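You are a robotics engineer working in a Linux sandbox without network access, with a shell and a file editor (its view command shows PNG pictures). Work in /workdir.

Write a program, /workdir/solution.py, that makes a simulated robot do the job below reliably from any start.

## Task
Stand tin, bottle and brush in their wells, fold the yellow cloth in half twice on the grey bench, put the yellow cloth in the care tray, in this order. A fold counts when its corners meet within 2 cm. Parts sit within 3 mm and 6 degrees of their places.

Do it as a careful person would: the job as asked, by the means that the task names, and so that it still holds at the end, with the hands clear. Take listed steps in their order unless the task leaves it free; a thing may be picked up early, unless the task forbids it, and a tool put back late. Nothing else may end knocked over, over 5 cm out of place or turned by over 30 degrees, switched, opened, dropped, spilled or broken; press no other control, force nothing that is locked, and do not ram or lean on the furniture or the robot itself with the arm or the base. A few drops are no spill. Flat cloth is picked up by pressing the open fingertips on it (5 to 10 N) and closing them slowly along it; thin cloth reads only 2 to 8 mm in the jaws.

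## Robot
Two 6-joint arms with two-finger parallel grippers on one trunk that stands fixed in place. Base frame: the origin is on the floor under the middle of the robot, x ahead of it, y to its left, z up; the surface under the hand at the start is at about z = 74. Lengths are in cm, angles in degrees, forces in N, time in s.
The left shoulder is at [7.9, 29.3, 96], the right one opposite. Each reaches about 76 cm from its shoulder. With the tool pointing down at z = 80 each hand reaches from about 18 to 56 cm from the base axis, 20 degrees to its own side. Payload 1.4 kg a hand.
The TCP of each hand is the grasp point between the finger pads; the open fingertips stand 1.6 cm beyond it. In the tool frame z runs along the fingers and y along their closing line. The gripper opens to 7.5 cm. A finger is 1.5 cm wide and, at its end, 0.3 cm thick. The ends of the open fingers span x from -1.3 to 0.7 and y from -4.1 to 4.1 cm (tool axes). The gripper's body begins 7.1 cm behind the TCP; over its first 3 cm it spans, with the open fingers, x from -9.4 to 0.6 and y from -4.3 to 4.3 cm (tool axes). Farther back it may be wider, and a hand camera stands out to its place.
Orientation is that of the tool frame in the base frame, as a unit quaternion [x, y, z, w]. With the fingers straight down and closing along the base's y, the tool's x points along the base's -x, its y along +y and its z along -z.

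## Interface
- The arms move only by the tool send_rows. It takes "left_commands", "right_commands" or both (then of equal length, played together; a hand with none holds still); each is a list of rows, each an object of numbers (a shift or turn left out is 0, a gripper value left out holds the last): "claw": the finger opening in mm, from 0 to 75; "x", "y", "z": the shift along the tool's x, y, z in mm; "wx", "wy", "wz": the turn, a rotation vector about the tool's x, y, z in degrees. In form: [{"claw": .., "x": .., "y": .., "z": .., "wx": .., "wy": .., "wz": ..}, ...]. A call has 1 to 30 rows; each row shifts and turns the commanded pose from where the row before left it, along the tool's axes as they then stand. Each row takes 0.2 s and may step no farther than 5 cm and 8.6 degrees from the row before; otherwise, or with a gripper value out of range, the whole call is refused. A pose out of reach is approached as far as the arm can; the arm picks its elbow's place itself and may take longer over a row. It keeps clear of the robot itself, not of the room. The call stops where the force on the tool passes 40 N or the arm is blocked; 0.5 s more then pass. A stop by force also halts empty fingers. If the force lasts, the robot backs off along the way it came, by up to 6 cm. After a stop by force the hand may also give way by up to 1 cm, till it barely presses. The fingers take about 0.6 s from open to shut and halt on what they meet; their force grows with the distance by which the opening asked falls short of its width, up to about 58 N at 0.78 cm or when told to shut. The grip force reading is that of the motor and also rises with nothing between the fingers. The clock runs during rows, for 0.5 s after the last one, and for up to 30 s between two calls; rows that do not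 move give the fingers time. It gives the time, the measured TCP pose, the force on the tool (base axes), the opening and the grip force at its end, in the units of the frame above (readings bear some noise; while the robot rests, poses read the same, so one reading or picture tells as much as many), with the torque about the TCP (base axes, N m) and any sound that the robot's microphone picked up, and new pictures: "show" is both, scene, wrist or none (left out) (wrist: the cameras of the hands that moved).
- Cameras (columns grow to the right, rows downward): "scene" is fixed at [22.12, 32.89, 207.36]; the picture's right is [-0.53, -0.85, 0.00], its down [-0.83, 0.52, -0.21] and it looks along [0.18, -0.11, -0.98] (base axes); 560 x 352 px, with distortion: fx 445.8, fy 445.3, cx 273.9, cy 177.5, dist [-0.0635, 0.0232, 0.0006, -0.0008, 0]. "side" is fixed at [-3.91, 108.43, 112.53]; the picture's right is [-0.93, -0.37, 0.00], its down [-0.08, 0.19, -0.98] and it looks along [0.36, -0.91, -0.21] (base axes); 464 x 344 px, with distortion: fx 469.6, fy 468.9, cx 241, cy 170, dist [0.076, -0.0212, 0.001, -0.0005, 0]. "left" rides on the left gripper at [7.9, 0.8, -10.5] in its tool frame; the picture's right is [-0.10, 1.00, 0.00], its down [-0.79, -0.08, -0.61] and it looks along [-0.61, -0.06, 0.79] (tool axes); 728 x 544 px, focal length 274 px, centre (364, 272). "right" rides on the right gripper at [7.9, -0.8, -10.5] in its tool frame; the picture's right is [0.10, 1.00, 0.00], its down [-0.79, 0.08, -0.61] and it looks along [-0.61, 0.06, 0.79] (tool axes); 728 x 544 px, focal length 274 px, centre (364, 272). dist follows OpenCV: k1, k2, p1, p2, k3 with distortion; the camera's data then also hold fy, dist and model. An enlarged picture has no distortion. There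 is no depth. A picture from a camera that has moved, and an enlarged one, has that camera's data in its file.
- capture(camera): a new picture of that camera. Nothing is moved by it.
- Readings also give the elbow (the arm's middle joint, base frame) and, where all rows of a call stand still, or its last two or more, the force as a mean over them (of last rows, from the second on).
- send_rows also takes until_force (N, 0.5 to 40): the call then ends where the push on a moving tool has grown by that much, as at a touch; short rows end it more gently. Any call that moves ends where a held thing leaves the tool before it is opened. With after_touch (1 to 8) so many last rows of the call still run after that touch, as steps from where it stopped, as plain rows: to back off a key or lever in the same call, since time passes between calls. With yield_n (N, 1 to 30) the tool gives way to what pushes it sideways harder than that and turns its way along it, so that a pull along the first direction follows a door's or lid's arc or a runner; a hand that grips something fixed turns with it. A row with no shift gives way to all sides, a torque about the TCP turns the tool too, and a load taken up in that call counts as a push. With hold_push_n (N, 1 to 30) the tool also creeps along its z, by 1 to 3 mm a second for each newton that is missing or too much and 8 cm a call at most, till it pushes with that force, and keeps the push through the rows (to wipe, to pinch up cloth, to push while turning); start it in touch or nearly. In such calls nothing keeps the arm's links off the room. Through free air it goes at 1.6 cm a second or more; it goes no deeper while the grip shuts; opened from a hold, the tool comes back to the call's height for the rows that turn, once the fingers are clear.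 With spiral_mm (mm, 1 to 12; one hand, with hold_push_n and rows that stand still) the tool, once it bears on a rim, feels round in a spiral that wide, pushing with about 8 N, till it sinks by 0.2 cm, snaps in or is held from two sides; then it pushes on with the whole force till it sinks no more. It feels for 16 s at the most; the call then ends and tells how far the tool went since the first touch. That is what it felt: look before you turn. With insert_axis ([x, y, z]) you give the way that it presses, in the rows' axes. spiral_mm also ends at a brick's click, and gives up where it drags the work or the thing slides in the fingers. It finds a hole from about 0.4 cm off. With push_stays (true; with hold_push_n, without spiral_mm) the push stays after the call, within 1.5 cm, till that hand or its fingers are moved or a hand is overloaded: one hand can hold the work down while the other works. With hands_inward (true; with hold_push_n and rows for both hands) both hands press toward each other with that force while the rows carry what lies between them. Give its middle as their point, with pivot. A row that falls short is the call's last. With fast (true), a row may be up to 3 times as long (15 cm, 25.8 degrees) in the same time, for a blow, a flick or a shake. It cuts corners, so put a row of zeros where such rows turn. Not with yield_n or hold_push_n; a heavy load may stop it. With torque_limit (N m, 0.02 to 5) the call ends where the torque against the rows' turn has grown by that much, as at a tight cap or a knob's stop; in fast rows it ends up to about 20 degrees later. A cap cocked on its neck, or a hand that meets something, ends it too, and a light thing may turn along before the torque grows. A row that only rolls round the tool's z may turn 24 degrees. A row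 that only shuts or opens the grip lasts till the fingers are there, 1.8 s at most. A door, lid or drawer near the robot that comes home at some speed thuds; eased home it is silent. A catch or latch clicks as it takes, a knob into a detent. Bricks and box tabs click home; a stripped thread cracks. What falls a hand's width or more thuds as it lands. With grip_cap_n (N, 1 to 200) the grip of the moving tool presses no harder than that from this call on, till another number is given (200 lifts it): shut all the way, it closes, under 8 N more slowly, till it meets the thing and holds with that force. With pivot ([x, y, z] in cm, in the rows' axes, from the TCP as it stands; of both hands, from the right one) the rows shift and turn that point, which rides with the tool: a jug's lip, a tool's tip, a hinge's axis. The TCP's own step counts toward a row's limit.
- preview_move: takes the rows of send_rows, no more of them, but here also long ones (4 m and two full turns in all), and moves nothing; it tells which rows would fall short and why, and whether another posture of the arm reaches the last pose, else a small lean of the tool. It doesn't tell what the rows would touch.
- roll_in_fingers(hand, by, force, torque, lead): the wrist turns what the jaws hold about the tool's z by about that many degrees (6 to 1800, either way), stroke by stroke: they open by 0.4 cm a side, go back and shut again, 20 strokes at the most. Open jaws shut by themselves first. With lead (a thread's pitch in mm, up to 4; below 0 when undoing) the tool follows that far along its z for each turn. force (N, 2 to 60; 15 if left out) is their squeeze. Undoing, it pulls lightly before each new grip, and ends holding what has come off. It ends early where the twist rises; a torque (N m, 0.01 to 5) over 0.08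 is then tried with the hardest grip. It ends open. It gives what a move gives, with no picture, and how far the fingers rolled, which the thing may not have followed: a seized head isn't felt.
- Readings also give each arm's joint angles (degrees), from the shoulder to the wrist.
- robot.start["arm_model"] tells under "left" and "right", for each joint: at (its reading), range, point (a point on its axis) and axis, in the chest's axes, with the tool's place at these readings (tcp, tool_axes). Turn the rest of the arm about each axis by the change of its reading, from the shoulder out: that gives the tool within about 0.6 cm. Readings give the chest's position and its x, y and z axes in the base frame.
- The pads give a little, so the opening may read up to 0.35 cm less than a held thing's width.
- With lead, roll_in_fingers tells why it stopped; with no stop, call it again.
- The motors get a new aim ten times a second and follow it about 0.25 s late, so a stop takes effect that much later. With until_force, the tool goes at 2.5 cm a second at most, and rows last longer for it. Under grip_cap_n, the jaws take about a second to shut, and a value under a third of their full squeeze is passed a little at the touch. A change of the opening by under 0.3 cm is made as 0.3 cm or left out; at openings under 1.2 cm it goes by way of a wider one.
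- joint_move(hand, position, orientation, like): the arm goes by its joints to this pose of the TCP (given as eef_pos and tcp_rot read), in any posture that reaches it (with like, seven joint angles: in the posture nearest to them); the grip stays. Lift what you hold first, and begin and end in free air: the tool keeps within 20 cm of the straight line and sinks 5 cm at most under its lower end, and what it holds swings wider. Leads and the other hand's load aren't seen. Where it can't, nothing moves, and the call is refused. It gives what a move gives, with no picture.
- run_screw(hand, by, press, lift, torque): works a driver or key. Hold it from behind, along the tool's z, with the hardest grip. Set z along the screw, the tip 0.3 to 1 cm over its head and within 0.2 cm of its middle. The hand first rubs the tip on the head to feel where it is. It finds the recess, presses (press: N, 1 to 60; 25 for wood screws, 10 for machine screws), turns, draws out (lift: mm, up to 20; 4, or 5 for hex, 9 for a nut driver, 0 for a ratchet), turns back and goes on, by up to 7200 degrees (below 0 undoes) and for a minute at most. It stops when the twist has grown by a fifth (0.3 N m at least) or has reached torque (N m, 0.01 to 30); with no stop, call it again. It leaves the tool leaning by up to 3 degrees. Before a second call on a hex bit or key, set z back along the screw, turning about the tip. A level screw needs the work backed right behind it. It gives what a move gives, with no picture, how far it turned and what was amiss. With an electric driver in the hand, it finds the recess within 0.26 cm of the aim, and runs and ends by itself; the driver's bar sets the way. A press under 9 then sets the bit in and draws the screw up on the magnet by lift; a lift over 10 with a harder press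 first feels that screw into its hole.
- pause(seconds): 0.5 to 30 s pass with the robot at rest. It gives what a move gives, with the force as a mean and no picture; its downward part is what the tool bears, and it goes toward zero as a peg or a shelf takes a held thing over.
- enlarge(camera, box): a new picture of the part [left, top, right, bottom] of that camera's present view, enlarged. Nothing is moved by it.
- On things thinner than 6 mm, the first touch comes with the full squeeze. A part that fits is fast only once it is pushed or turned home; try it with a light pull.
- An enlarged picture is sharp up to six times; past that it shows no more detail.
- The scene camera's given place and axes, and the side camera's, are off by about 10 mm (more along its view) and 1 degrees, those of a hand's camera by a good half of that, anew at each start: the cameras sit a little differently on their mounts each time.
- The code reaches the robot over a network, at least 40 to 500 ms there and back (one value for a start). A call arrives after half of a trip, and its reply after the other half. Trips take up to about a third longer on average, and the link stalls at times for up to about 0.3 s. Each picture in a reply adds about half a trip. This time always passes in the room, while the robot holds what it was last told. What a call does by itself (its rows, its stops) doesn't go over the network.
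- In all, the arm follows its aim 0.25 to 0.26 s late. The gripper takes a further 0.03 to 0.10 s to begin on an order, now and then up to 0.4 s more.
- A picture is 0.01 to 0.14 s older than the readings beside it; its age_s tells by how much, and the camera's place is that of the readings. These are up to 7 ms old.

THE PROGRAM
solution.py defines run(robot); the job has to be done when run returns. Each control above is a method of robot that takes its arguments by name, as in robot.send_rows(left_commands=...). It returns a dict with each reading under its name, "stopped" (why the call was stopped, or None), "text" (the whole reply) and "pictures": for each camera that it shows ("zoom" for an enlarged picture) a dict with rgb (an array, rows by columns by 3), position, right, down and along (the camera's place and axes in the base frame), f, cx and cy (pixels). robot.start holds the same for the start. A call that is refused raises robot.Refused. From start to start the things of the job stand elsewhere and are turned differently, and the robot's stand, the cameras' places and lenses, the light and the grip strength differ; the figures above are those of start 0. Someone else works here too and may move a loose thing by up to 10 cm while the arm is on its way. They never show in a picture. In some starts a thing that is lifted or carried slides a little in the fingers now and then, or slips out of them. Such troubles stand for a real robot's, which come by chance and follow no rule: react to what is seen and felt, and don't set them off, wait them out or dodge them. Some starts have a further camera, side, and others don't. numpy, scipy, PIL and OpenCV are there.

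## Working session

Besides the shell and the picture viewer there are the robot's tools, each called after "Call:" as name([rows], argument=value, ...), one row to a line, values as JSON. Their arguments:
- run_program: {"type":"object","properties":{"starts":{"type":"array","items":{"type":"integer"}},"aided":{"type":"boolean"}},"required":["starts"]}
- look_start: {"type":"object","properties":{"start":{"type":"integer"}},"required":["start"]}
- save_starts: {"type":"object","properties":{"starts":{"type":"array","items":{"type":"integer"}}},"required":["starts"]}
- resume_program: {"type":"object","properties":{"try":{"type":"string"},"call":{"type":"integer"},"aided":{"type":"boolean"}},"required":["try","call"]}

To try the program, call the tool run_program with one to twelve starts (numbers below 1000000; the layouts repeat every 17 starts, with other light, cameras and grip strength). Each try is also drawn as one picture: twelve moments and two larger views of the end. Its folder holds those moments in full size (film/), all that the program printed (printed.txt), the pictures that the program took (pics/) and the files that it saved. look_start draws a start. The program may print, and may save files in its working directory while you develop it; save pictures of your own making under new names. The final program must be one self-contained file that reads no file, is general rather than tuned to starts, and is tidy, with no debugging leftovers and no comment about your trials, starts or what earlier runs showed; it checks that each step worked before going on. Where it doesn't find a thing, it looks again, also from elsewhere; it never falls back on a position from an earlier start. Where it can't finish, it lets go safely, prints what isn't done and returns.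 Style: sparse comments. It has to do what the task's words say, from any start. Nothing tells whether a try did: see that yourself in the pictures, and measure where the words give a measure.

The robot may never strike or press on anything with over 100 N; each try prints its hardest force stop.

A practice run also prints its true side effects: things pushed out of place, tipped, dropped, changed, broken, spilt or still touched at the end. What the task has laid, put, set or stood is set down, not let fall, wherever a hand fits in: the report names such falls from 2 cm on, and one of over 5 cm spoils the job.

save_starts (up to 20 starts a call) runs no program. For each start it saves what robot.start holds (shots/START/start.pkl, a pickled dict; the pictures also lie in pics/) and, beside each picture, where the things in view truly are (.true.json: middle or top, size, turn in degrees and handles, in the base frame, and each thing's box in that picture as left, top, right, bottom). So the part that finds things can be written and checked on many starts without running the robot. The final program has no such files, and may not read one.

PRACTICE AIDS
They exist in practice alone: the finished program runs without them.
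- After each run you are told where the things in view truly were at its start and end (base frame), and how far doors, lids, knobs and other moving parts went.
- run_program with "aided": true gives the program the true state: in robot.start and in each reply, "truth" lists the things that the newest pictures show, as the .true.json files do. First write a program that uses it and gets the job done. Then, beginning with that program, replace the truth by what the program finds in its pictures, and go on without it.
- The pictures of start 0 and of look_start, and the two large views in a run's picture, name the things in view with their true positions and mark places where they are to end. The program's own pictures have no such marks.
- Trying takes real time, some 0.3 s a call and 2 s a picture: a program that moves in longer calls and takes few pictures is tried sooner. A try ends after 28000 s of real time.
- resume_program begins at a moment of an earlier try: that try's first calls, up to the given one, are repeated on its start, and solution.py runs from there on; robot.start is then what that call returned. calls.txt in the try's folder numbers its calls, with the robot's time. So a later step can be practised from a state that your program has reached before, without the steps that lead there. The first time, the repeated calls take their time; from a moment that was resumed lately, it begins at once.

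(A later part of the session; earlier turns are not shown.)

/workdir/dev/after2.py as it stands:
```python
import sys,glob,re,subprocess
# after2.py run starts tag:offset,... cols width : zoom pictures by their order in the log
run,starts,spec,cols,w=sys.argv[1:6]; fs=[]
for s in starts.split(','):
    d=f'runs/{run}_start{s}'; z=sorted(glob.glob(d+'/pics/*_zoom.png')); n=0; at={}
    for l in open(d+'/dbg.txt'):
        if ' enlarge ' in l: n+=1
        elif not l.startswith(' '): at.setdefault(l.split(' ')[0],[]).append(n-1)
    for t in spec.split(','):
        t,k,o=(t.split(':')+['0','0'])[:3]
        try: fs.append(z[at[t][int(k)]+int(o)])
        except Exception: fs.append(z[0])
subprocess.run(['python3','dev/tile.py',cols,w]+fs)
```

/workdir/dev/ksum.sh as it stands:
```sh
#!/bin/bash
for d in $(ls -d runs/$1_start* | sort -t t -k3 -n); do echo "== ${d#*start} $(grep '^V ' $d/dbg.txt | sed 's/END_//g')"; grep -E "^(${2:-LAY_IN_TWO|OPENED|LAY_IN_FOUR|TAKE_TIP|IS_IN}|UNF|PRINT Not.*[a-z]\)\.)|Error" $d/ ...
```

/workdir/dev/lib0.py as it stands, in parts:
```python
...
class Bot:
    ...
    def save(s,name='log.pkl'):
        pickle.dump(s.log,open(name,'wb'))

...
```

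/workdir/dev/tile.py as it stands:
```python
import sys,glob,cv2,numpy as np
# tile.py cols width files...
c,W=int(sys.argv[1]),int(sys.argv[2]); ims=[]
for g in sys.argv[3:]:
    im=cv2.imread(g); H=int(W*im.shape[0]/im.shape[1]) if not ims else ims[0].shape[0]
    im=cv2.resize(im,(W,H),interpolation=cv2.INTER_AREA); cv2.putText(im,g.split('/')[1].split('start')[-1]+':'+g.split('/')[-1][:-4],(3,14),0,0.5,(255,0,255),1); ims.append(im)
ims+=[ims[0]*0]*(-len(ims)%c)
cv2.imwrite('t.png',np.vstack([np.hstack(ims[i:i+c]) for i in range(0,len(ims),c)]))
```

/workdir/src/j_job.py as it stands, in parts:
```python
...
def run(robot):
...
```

```bash
cd /workdir; python3 dev/after2.py 058 1,3,6,14 TAKE_END,OPENED,LAY_IN_FOUR:0:-1 3 520; grep -E "^(TAKE_END|CLOTH_CORNER)" runs/058_start{1,3,6,14}/dbg.txt | cut -c1-170 | tail -50
```

```text
runs/058_start1/dbg.txt:CLOTH_CORNER [(0, [0.2, 0.1], [0.1])]
runs/058_start1/dbg.txt:CLOTH_CORNER [(1, [0.1, 0.2], [0.1])]
runs/058_start1/dbg.txt:CLOTH_CORNER [(3, [0.1, -0.2], [0.1])]
runs/058_start1/dbg.txt:CLOTH_CORNER [(2, [-0.0, 0.2], [0.2])]
runs/058_start1/dbg.txt:CLOTH_CORNER [(3, [0.1, -0.2], [0.1])]
runs/058_start1/dbg.txt:CLOTH_CORNER [(2, [0.0, 0.2], [0.2])]
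runs/058_start1/dbg.txt:CLOTH_CORNER [(2, [-0.1, 0.3], [0.1]), (1, [-0.7, 0.3], [0.3])]
runs/058_start1/dbg.txt:TAKE_END (True, 0.27, 'from tip', [-4.0, -2.7, 0.4, -5.5, -4.9, -3.5])
runs/058_start1/dbg.txt:CLOTH_CORNER [(3, [-0.1, -0.2], [0.1]), (0, [-0.7, 0.2], [0.5])]
runs/058_start1/dbg.txt:CLOTH_CORNER [(3, [-0.3, -0.1], [0.1]), (0, [-0.9, 0.3], [0.5])]
runs/058_start1/dbg.txt:CLOTH_CORNER []
runs/058_start3/dbg.txt:CLOTH_CORNER [(0, [0.3, 0.1], [0.1])]
runs/058_start3/dbg.txt:CLOTH_CORNER [(1, [0.3, 0.4], [0.1])]
runs/058_start3/dbg.txt:CLOTH_CORNER [(3, [0.3, -0.2], [0.1])]
runs/058_start3/dbg.txt:CLOTH_CORNER [(2, [0.1, 0.8], [0.2])]
runs/058_start3/dbg.txt:CLOTH_CORNER [(3, [0.4, 0.2], [0.1])]
runs/058_start3/dbg.txt:CLOTH_CORNER [(2, [-0.0, 0.7], [0.2])]
runs/058_start3/dbg.txt:CLOTH_CORNER [(1, [0.0, 0.2], [0.1]), (2, [-0.4, 0.5], [0.1])]
runs/058_start3/dbg.txt:TAKE_END (True, 0.34, 'from tip', [-3.9, -4.1, 0.1, -3.7, -3.2, -2.2])
runs/058_start3/dbg.txt:CLOTH_CORNER [(3, [-0.2, -0.3], [0.1]), (0, [-0.3, 0.1], [0.3])]
runs/058_start3/dbg.txt:CLOTH_CORNER [(3, [-0.2, -0.2], [0.1]), (0, [-0.3, 0.2], [0.3])]
runs/058_start3/dbg.txt:CLOTH_CORNER []
runs/058_start6/dbg.txt:CLOTH_CORNER [(0, [0.0, 0.1], [0.1])]
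runs/058_start6/dbg.txt:CLOTH_CORNER [(1, [0.1, 0.4], [0.1])]
runs/058_start6/dbg.txt:CLOTH_CORNER [(3, [0.2, 0.1], [0.1])]
runs/058_start6/dbg.txt:CLOTH_CORNER [(2, [0.1, 0.4], [0.2])]
runs/058_start6/dbg.txt:CLOTH_CORNER [(3, [0.2, 0.3], [0.1])]
runs/058_start6/dbg.txt:CLOTH_CORNER [(2, [0.2, 0.3], [0.2])]
runs/058_start6/dbg.txt:CLOTH_CORNER [(1, [-0.1, 0.2], [0.2]), (2, [-0.3, 0.5], [0.1])]
runs/058_start6/dbg.txt:TAKE_END (True, 0.31, 'from tip', [0.5, -4.1, 3.9, -3.4, -1.9, -1.6])
runs/058_start6/dbg.txt:CLOTH_CORNER None
runs/058_start6/dbg.txt:CLOTH_CORNER [(3, [-0.1, 0.0], [0.1]), (0, [-0.5, 0.3], [0.3])]
runs/058_start14/dbg.txt:CLOTH_CORNER [(0, [0.4, 0.2], [0.1])]
runs/058_start14/dbg.txt:CLOTH_CORNER [(1, [0.2, 0.2], [0.1])]
runs/058_start14/dbg.txt:CLOTH_CORNER [(3, [0.4, 0.1], [0.1])]
runs/058_start14/dbg.txt:CLOTH_CORNER [(2, [0.1, 0.2], [0.2])]
runs/058_start14/dbg.txt:CLOTH_CORNER [(3, [0.4, 0.0], [0.1])]
runs/058_start14/dbg.txt:CLOTH_CORNER [(2, [0.2, 0.1], [0.2])]
runs/058_start14/dbg.txt:CLOTH_CORNER [(1, [-0.0, 0.2], [0.2]), (2, [0.3, -0.1], [0.1])]
runs/058_start14/dbg.txt:TAKE_END (True, 0.34, 'from tip', [-3.5, -1.9, -0.4, -3.6, -3.0, -1.8])
runs/058_start14/dbg.txt:CLOTH_CORNER [(3, [0.0, -0.1], [0.1]), (0, [0.3, 0.8], [0.1])]
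runs/058_start14/dbg.txt:CLOTH_CORNER [(3, [0.1, -0.1], [0.1]), (0, [0.4, 0.8], [0.1])]
runs/058_start14/dbg.txt:CLOTH_CORNER []
```

View /workdir/t.png

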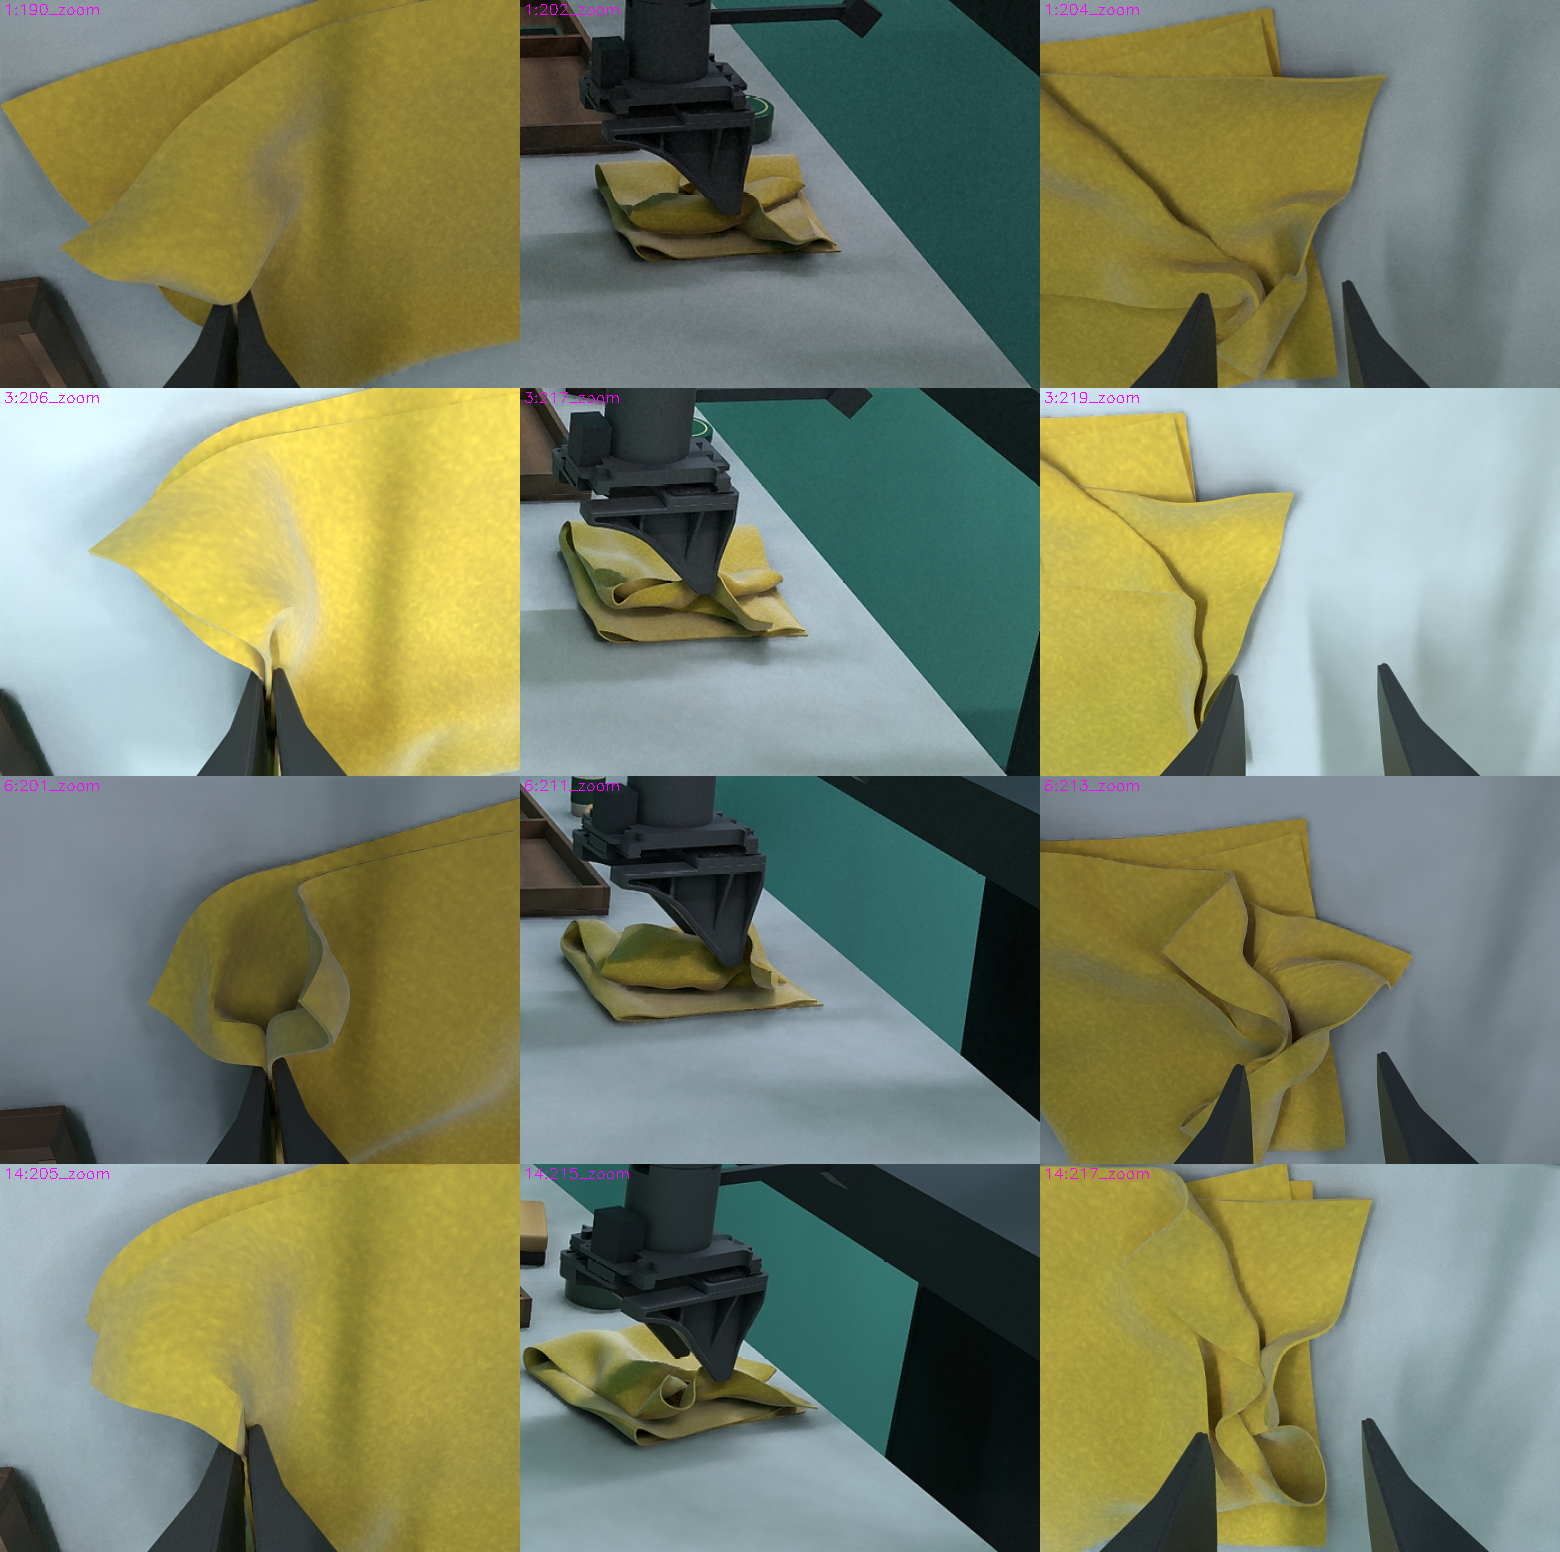

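```bash
cd /workdir; python3 - <<'E'
import glob,re,subprocess
from PIL import Image
fs=[]
for s in (3,14,16,0,2,7):
    d=f'runs/058_start{s}'; L=open(d+'/dbg.txt').read().split('\n')
    i=[k for k,l in enumerate(L) if l.startswith('TAKE_END')][-1]
    n=sum(1 for l in L[:i] if ' capture ' in l and "'left'" in l)
    z=sorted(glob.glob(d+'/pics/*_left.png'))
    z=[f for f in z if not f.split('/')[-1].startswith('000')]
    for f in z[n:n+2]:
        o=f'/tmp/c_{s}_{f.split("/")[-1]}'; Image.open(f).crop((184,60,544,330)).resize((720,540),Image.LANCZOS).save(o); fs.append(o)
subprocess.run(['python3','dev/tile.py','4','440']+fs)
E
grep -h ^TAKE_END runs/058_start{0,1,2,3,4,5,6,7,9,12,14,16}/dbg.txt; awk '/^  #/{split($4,a,"="); r+=a[2]; split($3,t,"=")} /^(TURNED|LAY_IN_TWO|TAKE_END|LAY_IN_FOUR|IS_IN|FIND_EDGE|TAKE_CORNERS)/{print $1, int(r), t[2]}' runs/058_start3/dbg.txt
```

```text
TAKE_END (True, 0.79, 'from tip', [-3.1, -2.5, -0.4, -3.0, -4.0, -2.1])
TAKE_END (True, 0.27, 'from tip', [-4.0, -2.7, 0.4, -5.5, -4.9, -3.5])
TAKE_END (True, 0.65, 'from tip', [-2.6, -4.9, 1.6, -2.4, -4.9, 1.1])
TAKE_END (True, 0.34, 'from tip', [-3.9, -4.1, 0.1, -3.7, -3.2, -2.2])
TAKE_END (True, 0.2, 'from tip', [0.9, -6.0, 2.6, 0.8, -4.5, 3.1])
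TAKE_END (True, 0.25, 'from tip', [-1.2, -5.8, -1.5, -4.0, -2.8, -1.7])
TAKE_END (True, 0.31, 'from tip', [0.5, -4.1, 3.9, -3.4, -1.9, -1.6])
TAKE_END (True, 0.43, 'from tip', [-3.2, -5.8, 1.2, -3.2, -5.5, 0.2])
TAKE_END (True, 0.34, 'from tip', [-3.4, -2.9, 2.1, -1.6, -1.2, -1.9])
TAKE_END (True, 0.41, 'from tip', [-3.3, -4.7, 1.1, -3.4, -4.5, -0.8])
TAKE_END (True, 0.34, 'from tip', [-3.5, -1.9, -0.4, -3.6, -3.0, -1.8])
TAKE_END (True, 0.2, 'from tip', [-4.6, -4.8, -0.5, -4.3, -4.7, -0.7])
FIND_EDGE 71 60.1
TURNED 121 92.2
TURNED 182 130.9
TAKE_CORNERS 251 167.8
LAY_IN_TWO 340 197.6
TAKE_END 421 251.2
LAY_IN_FOUR 576 279.1
IS_IN_TRAY 866 354.7
```

View /workdir/t.png

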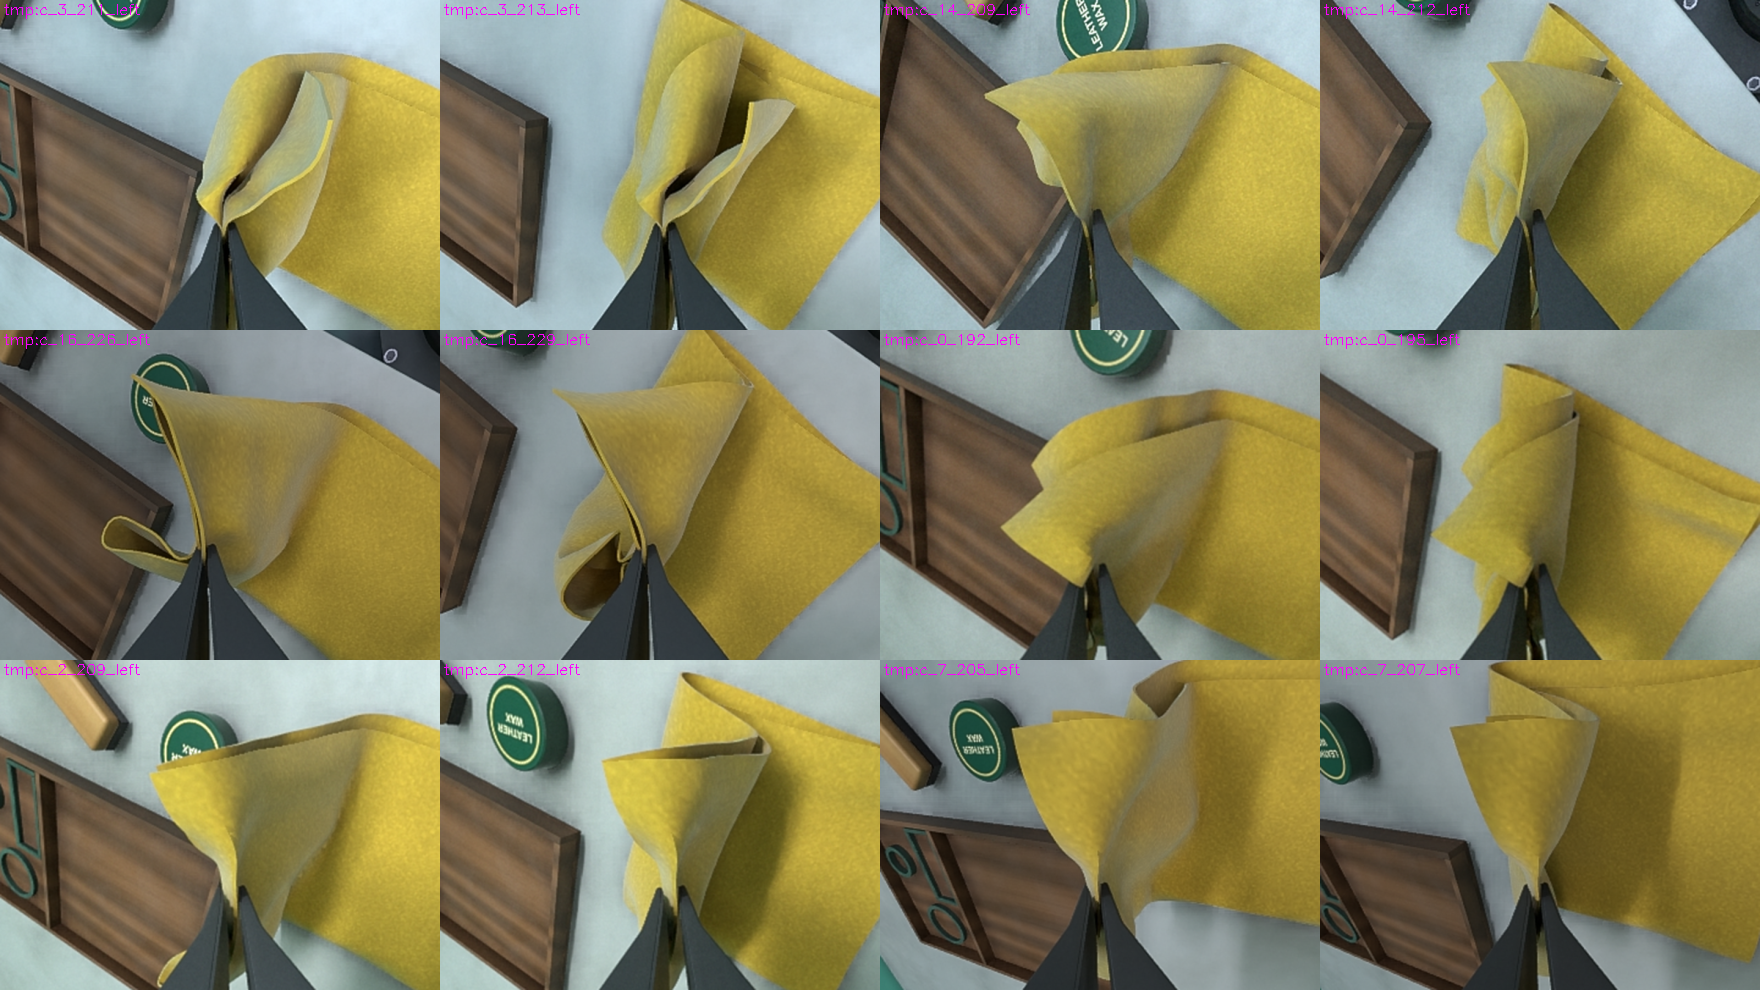

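```bash
cd /workdir; dev/ksum.sh 055 "TAKE_EDGE|LAY_IN_FOUR" | grep -v "EDGE.*hT" | cut -c1-110; dev/ksum.sh 056 "TAKE_EDGE|LAY_IN_FOUR" | cut -c1-110;  python3 dev/after2.py 055 0,1,2,3,4,5,6,7,9,12,14,16 LAY_IN_FOUR:0:-1 4 440
```

```text
== 0 V INSET=3.0 DEPTH=3.6 WIPE=0.9 THICK=0.5 PINCH=tip
EDGE 0.31 from tip -0.4 0.1 1.3 -1.7 -1.1 -0.2
FOUR hT -3.3 0.1 3.7 hB -4.2 -2.0 3.1 fT -0.0 0.2 0.0 max 5.7 moved 3.3 -6.6
== 1 V INSET=4.5 DEPTH=3.6 WIPE=0.9 THICK=0.3 PINCH=tip
EDGE 0.23 from tip -1.6 -3.5 0.0 -2.3 -3.0 -1.9
FOUR hT -0.4 1.6 1.4 hB -0.8 2.3 1.3 fT 0.1 0.2 0.1 max 2.8 moved 0.1 -0.1
== 2 V INSET=3.0 DEPTH=4.2 WIPE=0.9 THICK=0.5 PINCH=side
EDGE 0.24 from tip -0.2 -2.6 1.1 -0.1 -2.0 0.7
FOUR hT -1.3 0.9 1.4 hB -3.7 0.2 0.7 fT 0.0 0.0 0.2 max 3.8 moved 0.0 -0.1
== 3 V INSET=4.5 DEPTH=4.2 WIPE=0.9 THICK=0.5 PINCH=tip
EDGE 0.31 from tip -1.8 -2.7 1.7 -3.1 -1.7 -0.0
FOUR hT -0.0 -1.0 1.4 hB -2.3 -0.5 4.1 fT 0.2 -2.8 0.6 max 4.9 moved -0.1 0.3
PRINT Not done put the cloth in the tray the cloth does not lie within the tray.
== 4 V INSET=3.0 DEPTH=3.6 WIPE=1.4 THICK=0.3 PINCH=tip
EDGE 0.25 from tip -1.2 -1.8 2.5 -0.6 -2.1 0.8
FOUR hT -0.5 1.9 2.2 hB -1.8 1.7 1.6 fT 0.1 0.4 0.1 max 2.9 moved -0.1 -0.0
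== 5 V INSET=4.5 DEPTH=3.6 WIPE=1.4 THICK=0.5 PINCH=side
EDGE 0.29 from tip 1.9 -2.4 2.2 -1.5 -2.3 1.2
FOUR hT -0.8 1.3 1.3 hB -1.7 2.6 2.3 fT -0.2 -0.4 0.0 max 4.1 moved 0.0 0.0
== 6 V INSET=3.0 DEPTH=4.2 WIPE=1.4 THICK=0.5 PINCH=tip
EDGE 0.24 from tip -0.1 -1.8 0.6 -0.8 -1.5 0.9
FOUR hT -2.1 1.7 2.1 hB -3.8 -0.2 1.5 fT -0.1 -0.2 0.0 max 4.1 moved 0.0 0.0
== 7 V INSET=4.5 DEPTH=4.2 WIPE=1.4 THICK=0.3 PINCH=tip
EDGE 1.03 from tip -2.0 -2.7 0.7 -2.2 -3.2 0.5
FOUR hT -1.8 1.2 1.9 hB -2.3 1.0 1.9 fT 0.0 0.0 0.2 max 3.1 moved -0.2 0.5
== 9 V INSET=3.0 DEPTH=3.6 WIPE=0.6 THICK=0.5 PINCH=side
EDGE 0.27 from tip -0.1 -1.6 0.2 -0.4 -1.3 0.4
FOUR hT -1.7 1.3 2.0 hB -2.5 0.6 1.0 fT -0.2 -0.6 0.0 max 3.1 moved 0.7 -3.3
== 12 V INSET=4.5 DEPTH=3.6 WIPE=0.6 THICK=0.5 PINCH=tip
EDGE 0.22 from tip -2.1 -2.3 1.5 -1.5 -1.7 1.3
FOUR hT -1.6 0.9 1.5 hB -2.9 0.7 1.7 fT 0.1 -0.1 0.1 max 3.5 moved 0.3 -2.7
== 14 V INSET=3.0 DEPTH=4.2 WIPE=0.6 THICK=0.3 PINCH=tip
EDGE 0.28 from tip -0.5 -1.2 3.1 -0.7 -2.8 1.4
FOUR hT -1.3 0.9 1.5 hB -2.7 -0.4 1.2 fT 0.1 -0.0 0.2 max 3.0 moved 0.6 -2.8
== 16 V INSET=4.5 DEPTH=4.2 WIPE=0.6 THICK=0.5 PINCH=side
EDGE 0.41 from tip 0.5 -2.3 3.2 -1.2 -2.7 0.8
FOUR hT -0.6 1.3 0.9 hB -3.3 1.2 1.1 fT 0.1 0.1 0.1 max 3.7 moved -0.0 -5.0
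== 0 V DIR=-1 INSET=3
EDGE 0.26 from tip -0.4 -3.1 0.4 -1.6 -1.9 0.4
FOUR hT 1.8 -1.2 0.7 hB 2.3 0.4 1.5 fT 1.3 2.8 0.0 max 4.2 moved 0.5 4.0
== 1 V DIR=-1 INSET=3
EDGE 0.26 from tip 1.4 -1.9 2.0 -1.3 -1.3 -0.5
FOUR hT 0.7 -1.3 0.0 hB -1.3 -1.0 2.5 fT -0.3 0.2 0.1 max 3.2 moved 0.5 1.6
== 2 V DIR=-1 INSET=5
EDGE 0.49 from tip -2.0 -4.0 1.7 -2.7 -3.8 0.0
FOUR hT 1.3 -0.7 0.8 hB 0.2 -1.2 0.8 fT -0.6 -0.5 0.0 max 2.1 moved 0.1 0.3
== 3 V DIR=-1 INSET=4 ARC=taut
EDGE 0.31 from tip 0.6 -4.9 1.6 -0.2 -2.4 1.7
FOUR hT 2.6 -1.7 0.7 hB 3.1 0.4 0.0 fT -0.4 -0.0 0.2 max 3.5 moved 0.3 0.5
== 4 V INSET=7.5
EDGE 0.22 from tip -3.0 -5.8 0.1 -2.8 -6.7 -0.6
FOUR hT 0.1 -0.6 1.6 hB -2.2 -1.1 1.4 fT -0.6 -0.7 -0.1 max 2.9 moved 0.0 -0.1
== 5 V INSET=6.5 ARC=taut
EDGE 0.29 from tip -1.8 -3.6 2.2 -2.7 -4.0 0.5
FOUR hT 1.0 0.2 1.0 hB 0.1 0.1 1.5 fT -0.2 -0.5 0.0 max 1.7 moved 0.0 0.0
== 6 V ARC=high
EDGE 0.27 from tip -0.9 -2.3 2.3 -0.9 -2.8 0.0
FOUR hT 2.8 1.3 2.5 hB 0.1 0.6 1.9 fT 0.3 0.2 0.2 max 4.0 moved 1.0 -2.4
== 7 V ARC=high INSET=6
EDGE 0.27 from tip -2.7 -3.3 -0.4 -2.7 -3.3 -0.9
FOUR hT 0.4 -0.6 1.3 hB -0.7 -0.6 1.5 fT -0.2 -0.5 0.0 max 1.8 moved -0.1 0.4
== 9 V LEAN=35
EDGE 0.23 from tip -1.8 -1.4 0.7 -1.2 -2.1 0.2
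FOUR hT 0.6 -0.1 1.8 hB -1.8 -0.7 1.1 fT -0.3 -0.7 0.1 max 2.6 moved 0.2 -1.3
== 12 V LEAN=35 ARC=taut
EDGE 0.22 from tip -1.9 -2.1 1.7 -1.5 -2.2 1.3
FOUR hT 0.8 0.7 1.8 hB -1.1 -0.2 1.1 fT -0.3 -0.4 0.1 max 2.3 moved -0.2 -0.9
== 14 V YAW=45
EDGE 0.34 from tip -1.7 -3.3 1.0 -0.8 -3.0 -1.4
FOUR hT 0.8 -0.5 1.4 hB -1.0 0.0 1.6 fT 0.3 0.1 0.1 max 2.0 moved 0.1 -0.1
== 16 V YAW=30 ROLL=35 LEAN=15
EDGE 0.41 from tip -2.0 -3.3 1.7 -1.2 -2.8 1.1
FOUR hT 1.3 -1.1 1.0 hB 1.1 0.0 0.8 fT 0.3 0.0 0.1 max 2.0 moved -0.1 -0.0
```

View /workdir/t.png

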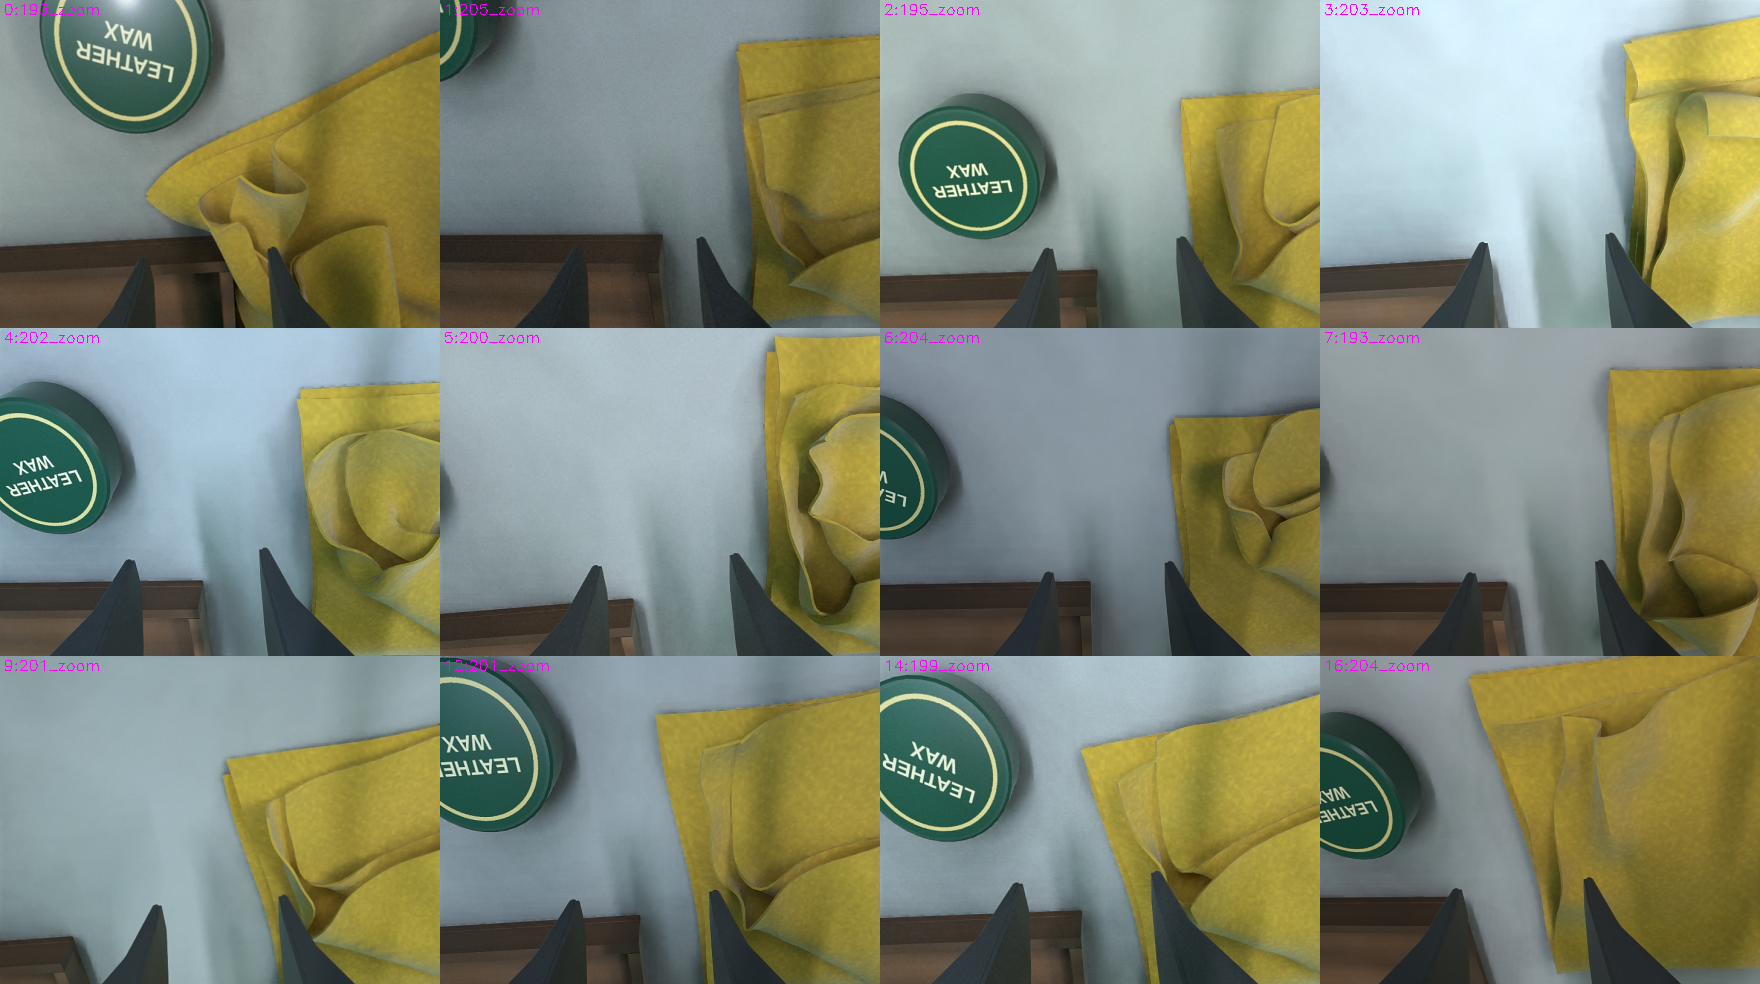

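```bash
cd /workdir; ls -t dev | head -60 | tr '\n' ' '; echo; grep -rn -i "weave\|grain\|mesh\|warp\|spring" --include=*.py --include=*.txt --include=*.md bak dev *.md *.txt 2>/dev/null | cut -c1-220 | sort -u -t: -k3 | head -20; ls runs | sed 's/_start.*//' | uniq -c | awk '{printf "%s:%s ", $2, $1}'
```

```text
k3.py k2.py w1.py cat.py r1.py ksum.sh k4.py states.py r0.py t_inner.py t_steer.py k1.py wsum.sh dbg.py after2.py v9.py ld2.py nop.py y4.py c1.py y2.py y3.py c2.py tile.py after.py states.sh v8.py y1.py v7.py v6.py v5.py x15.py cl8.py x16.py t25.py cl6.py x14.py cl7.py v4.py psum.sh p2.py v3.py v2.py v1.py t21.py base.py t24.py t22.py t23.py t20.py t19.py ld.py p1.py x13.py x12.py cl5.py x11.py t18.py x10.py cl4.py 
dev/t20.py:44:        im = cv2.warpAffine(np.clip(V[i].rgb * 260, 0, 255).astype(np.uint8), np.array([[k, 0, 200 - k * c[0]], [0, k, 200 - k * c[1]]]), (400, 400), flags=cv2.INTER_CUBIC)
bak/src_b/b_pictures.py:54:        x, y = np.meshgrid(np.arange(low[0], high[0], cell), np.arange(low[1], high[1], cell), indexing="ij")
dev/t22.py:8:    im=cv2.warpAffine(np.clip(v.rgb*200,0,255).astype(np.uint8),np.array([[k,0,200-k*c[0]],[0,k,200-k*c[1]]]),(400,400),flags=cv2.INTER_CUBIC)
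dev/fit0.py:50:    xs,ys=np.meshgrid(np.linspace(-13,13,27),np.linspace(-20.5,20.5,42)); P=np.c_[xs.ravel(),ys.ravel(),np.full(xs.size,76)]
002:1 003:1 004:1 005:1 006:1 007:6 008:3 009:2 010:4 011:12 012:12 013:12 014:2 015:12 016:10 017:12 018:3 019:3 020:12 021:12 022:6 023:6 024:1 025:12 026:12 027:10 028:8 029:12 030:12 031:5 032:8 033:6 034:8 035:12 036:12 037:1 038:1 039:12 040:12 041:12 042:12 043:12 044:12 045:12 046:12 047:12 048:12 049:12 050:12 051:12 052:12 053:12 054:1 055:12 056:12 057:1 058:12 
```

```bash
cd /workdir; cat dev/y4.py | head -60; python3 - <<'E'
import cv2,numpy as np,glob
fs=sorted(glob.glob('runs/058_start12/pics/*_zoom.png')); 
import subprocess
L=open('runs/058_start12/dbg.txt').read().split('\n'); n=0
for l in L:
    if ' enlarge ' in l: n+=1
    if l.startswith('TAKE_END'): break
out=[]
for f in (fs[n-1],fs[n+1]):
    im=cv2.imread(f).astype(np.float32)[...,1:].mean(-1); g=cv2.GaussianBlur(im,(0,0),3); lap=cv2.Laplacian(g,cv2.CV_32F,ksize=5)
    out.append(np.hstack([im,np.clip(128+lap*22,0,255)]))
h=min(o.shape[1] for o in out)
cv2.imwrite('t.png',np.vstack([o[:,:h] for o in out]))
E
```

```text
MODE, OVERHANG, FLAP, SLANT = 'loop', 2.6, 1.6, 45
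def slanted(point, way, slant, lean=0.0):
    return tip_pose(point, turn(slant * np.cross(way, UP)) @ pointing(bearing(way) + 90, lean))

def take_top(rig, arm, corner, along, inward, inset):
    for look in (True, False):
        pose = scoop_pose(arm, corner + inset * along + 1.7 * inward, inward, bearing(along), 6.7, 0.0, range(0, 41, 5))
        pose = shifted(pose, 0.3 * UP)
        if look:
            hover(rig, {arm: pose}, 4, 7.4)
            rig.settle([arm], 0.2, 0.7, 2)
            seen = cloth_corner(rig.look(arm), corner, -unit(inward + along), 3, 0.3)
            corner = corner if seen is None else seen
    press = Press(rig, {arm: pose}, 10)
    press.shut({arm: inward})
    press.rise(3)
    C = TC(); LOG('TAKE_EDGE top', arm.opening, r1((C[order()[0]] - tip_of(arm.pose)) @ np.array([inward, along, UP]).T))
    return arm.opening > CLOTH_HELD

def pull_to_edge(rig, strip, edge):
    arm = rig.left
    if not take_edge(rig, arm, strip.corners[0], strip.far, strip.right, 6.5, END_DEPTH, END_RISE, END_FORCE):
        raise Unfinished('no grip')
    point = on_bench(tip_of(arm.pose)); point[1] = edge[1] + OVERHANG - 3.3
    rig.move({arm: [carried(arm, pointing(0), point + 3 * UP - 3 * LEFT)]}, step=1.5)
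    side = bench_edge(rig.look(arm), edge - 16 * AHEAD, edge + 10 * AHEAD, 3)
    edge = side[0] if side else edge
    point[1] = edge[1] + OVERHANG - 3.3
    rig.move({arm: [carried(arm, pointing(0), point + 1.8 * UP)]}, step=1.0)
    let_cloth_go(rig, {arm: -LEFT}, 4.5)
    strip = see_sheet(rig, arm, point - 12 * LEFT, strip.length, strip.width, 4.0)
    C = TC(); ye = rig.tray[1, 3] + 73.5
    LOG('PULLED over', r1(C[[0, 3], 1] - ye), 'z', r1(C[[0, 3], 2] - BENCH), 'seen', r1(strip.corners[0, 1] - edge[1]), 'edge', r1(edge[1] - ye), sdir(C), g1(C))
    return strip, edge

def take_end(rig, strip, edge):
    arm, way = rig.left, strip.right
    root = crossing((edge, AHEAD), (strip.corners[0] + END_INSET * strip.far, way))
    overhang = (root - strip.corners[0]) @ way

    def under(out, height, opening=7.2):
        upward = way * np.cos(np.radians(slant)) + UP * np.sin(np.radians(slant))
        return slanted(root - out * way + height * UP + opening / 2 * upward, way, slant, lean)

    for slant, lean in [(slant, lean) for slant in range(SLANT, 24, -5) for lean in range(0, 26, 5)]:
        if all(arm.reaches(under(*stop), 0.5) for stop in ((overhang + 1, 2.5), (overhang + 1, -2), (1, 0.5, 0))):
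            break
    else:
        raise Unfinished("the bench's edge is out of reach")
    rig.move({arm: [under(overhang - 2, 9), under(overhang + 1, 2.5)]}, opening=7.2)
    rig.settle([arm], 0.2, 0.7, 2)
    corner = cloth_corner(rig.look(arm), strip.corners[0], -unit(way + strip.far), 3, 0.4)
    if corner is not None:
        root = root + (corner - strip.corners[0]) @ strip.far * strip.far
    deep, out = min(1.8, 7.2 * np.sin(np.radians(slant)) - 1.5), max(overhang - FLAP - 0.4, 0.5)
    rig.move({arm: [under(overhang + 1, -deep), under(out + 0.5, -deep)]}, step=1.2, rest=1)
    rig.move({arm: [under(out + 0.5, -0.3), under(out, 0.5)]}, step=0.6)
    openings = list(np.arange(6.6, 1.2, -0.6)) + [0] * 4
    rig.play({arm: [arm.aim_for(under(out, 0.5, max(opening, 0.3))) for opening in openings]}, {arm: openings})
    C = TC(); peek(rig, arm); LOG('TAKE_END slant', slant, 'lean', lean, 'w', arm.opening, 'tool', r1(apply(inverse(arm.pose), C[[0, 3]]) - FINGERTIP))[ WARN:0@0.064] global loadsave.cpp:1063 imwrite_ Unsupported depth image for selected encoder is fallbacked to CV_8U.
```

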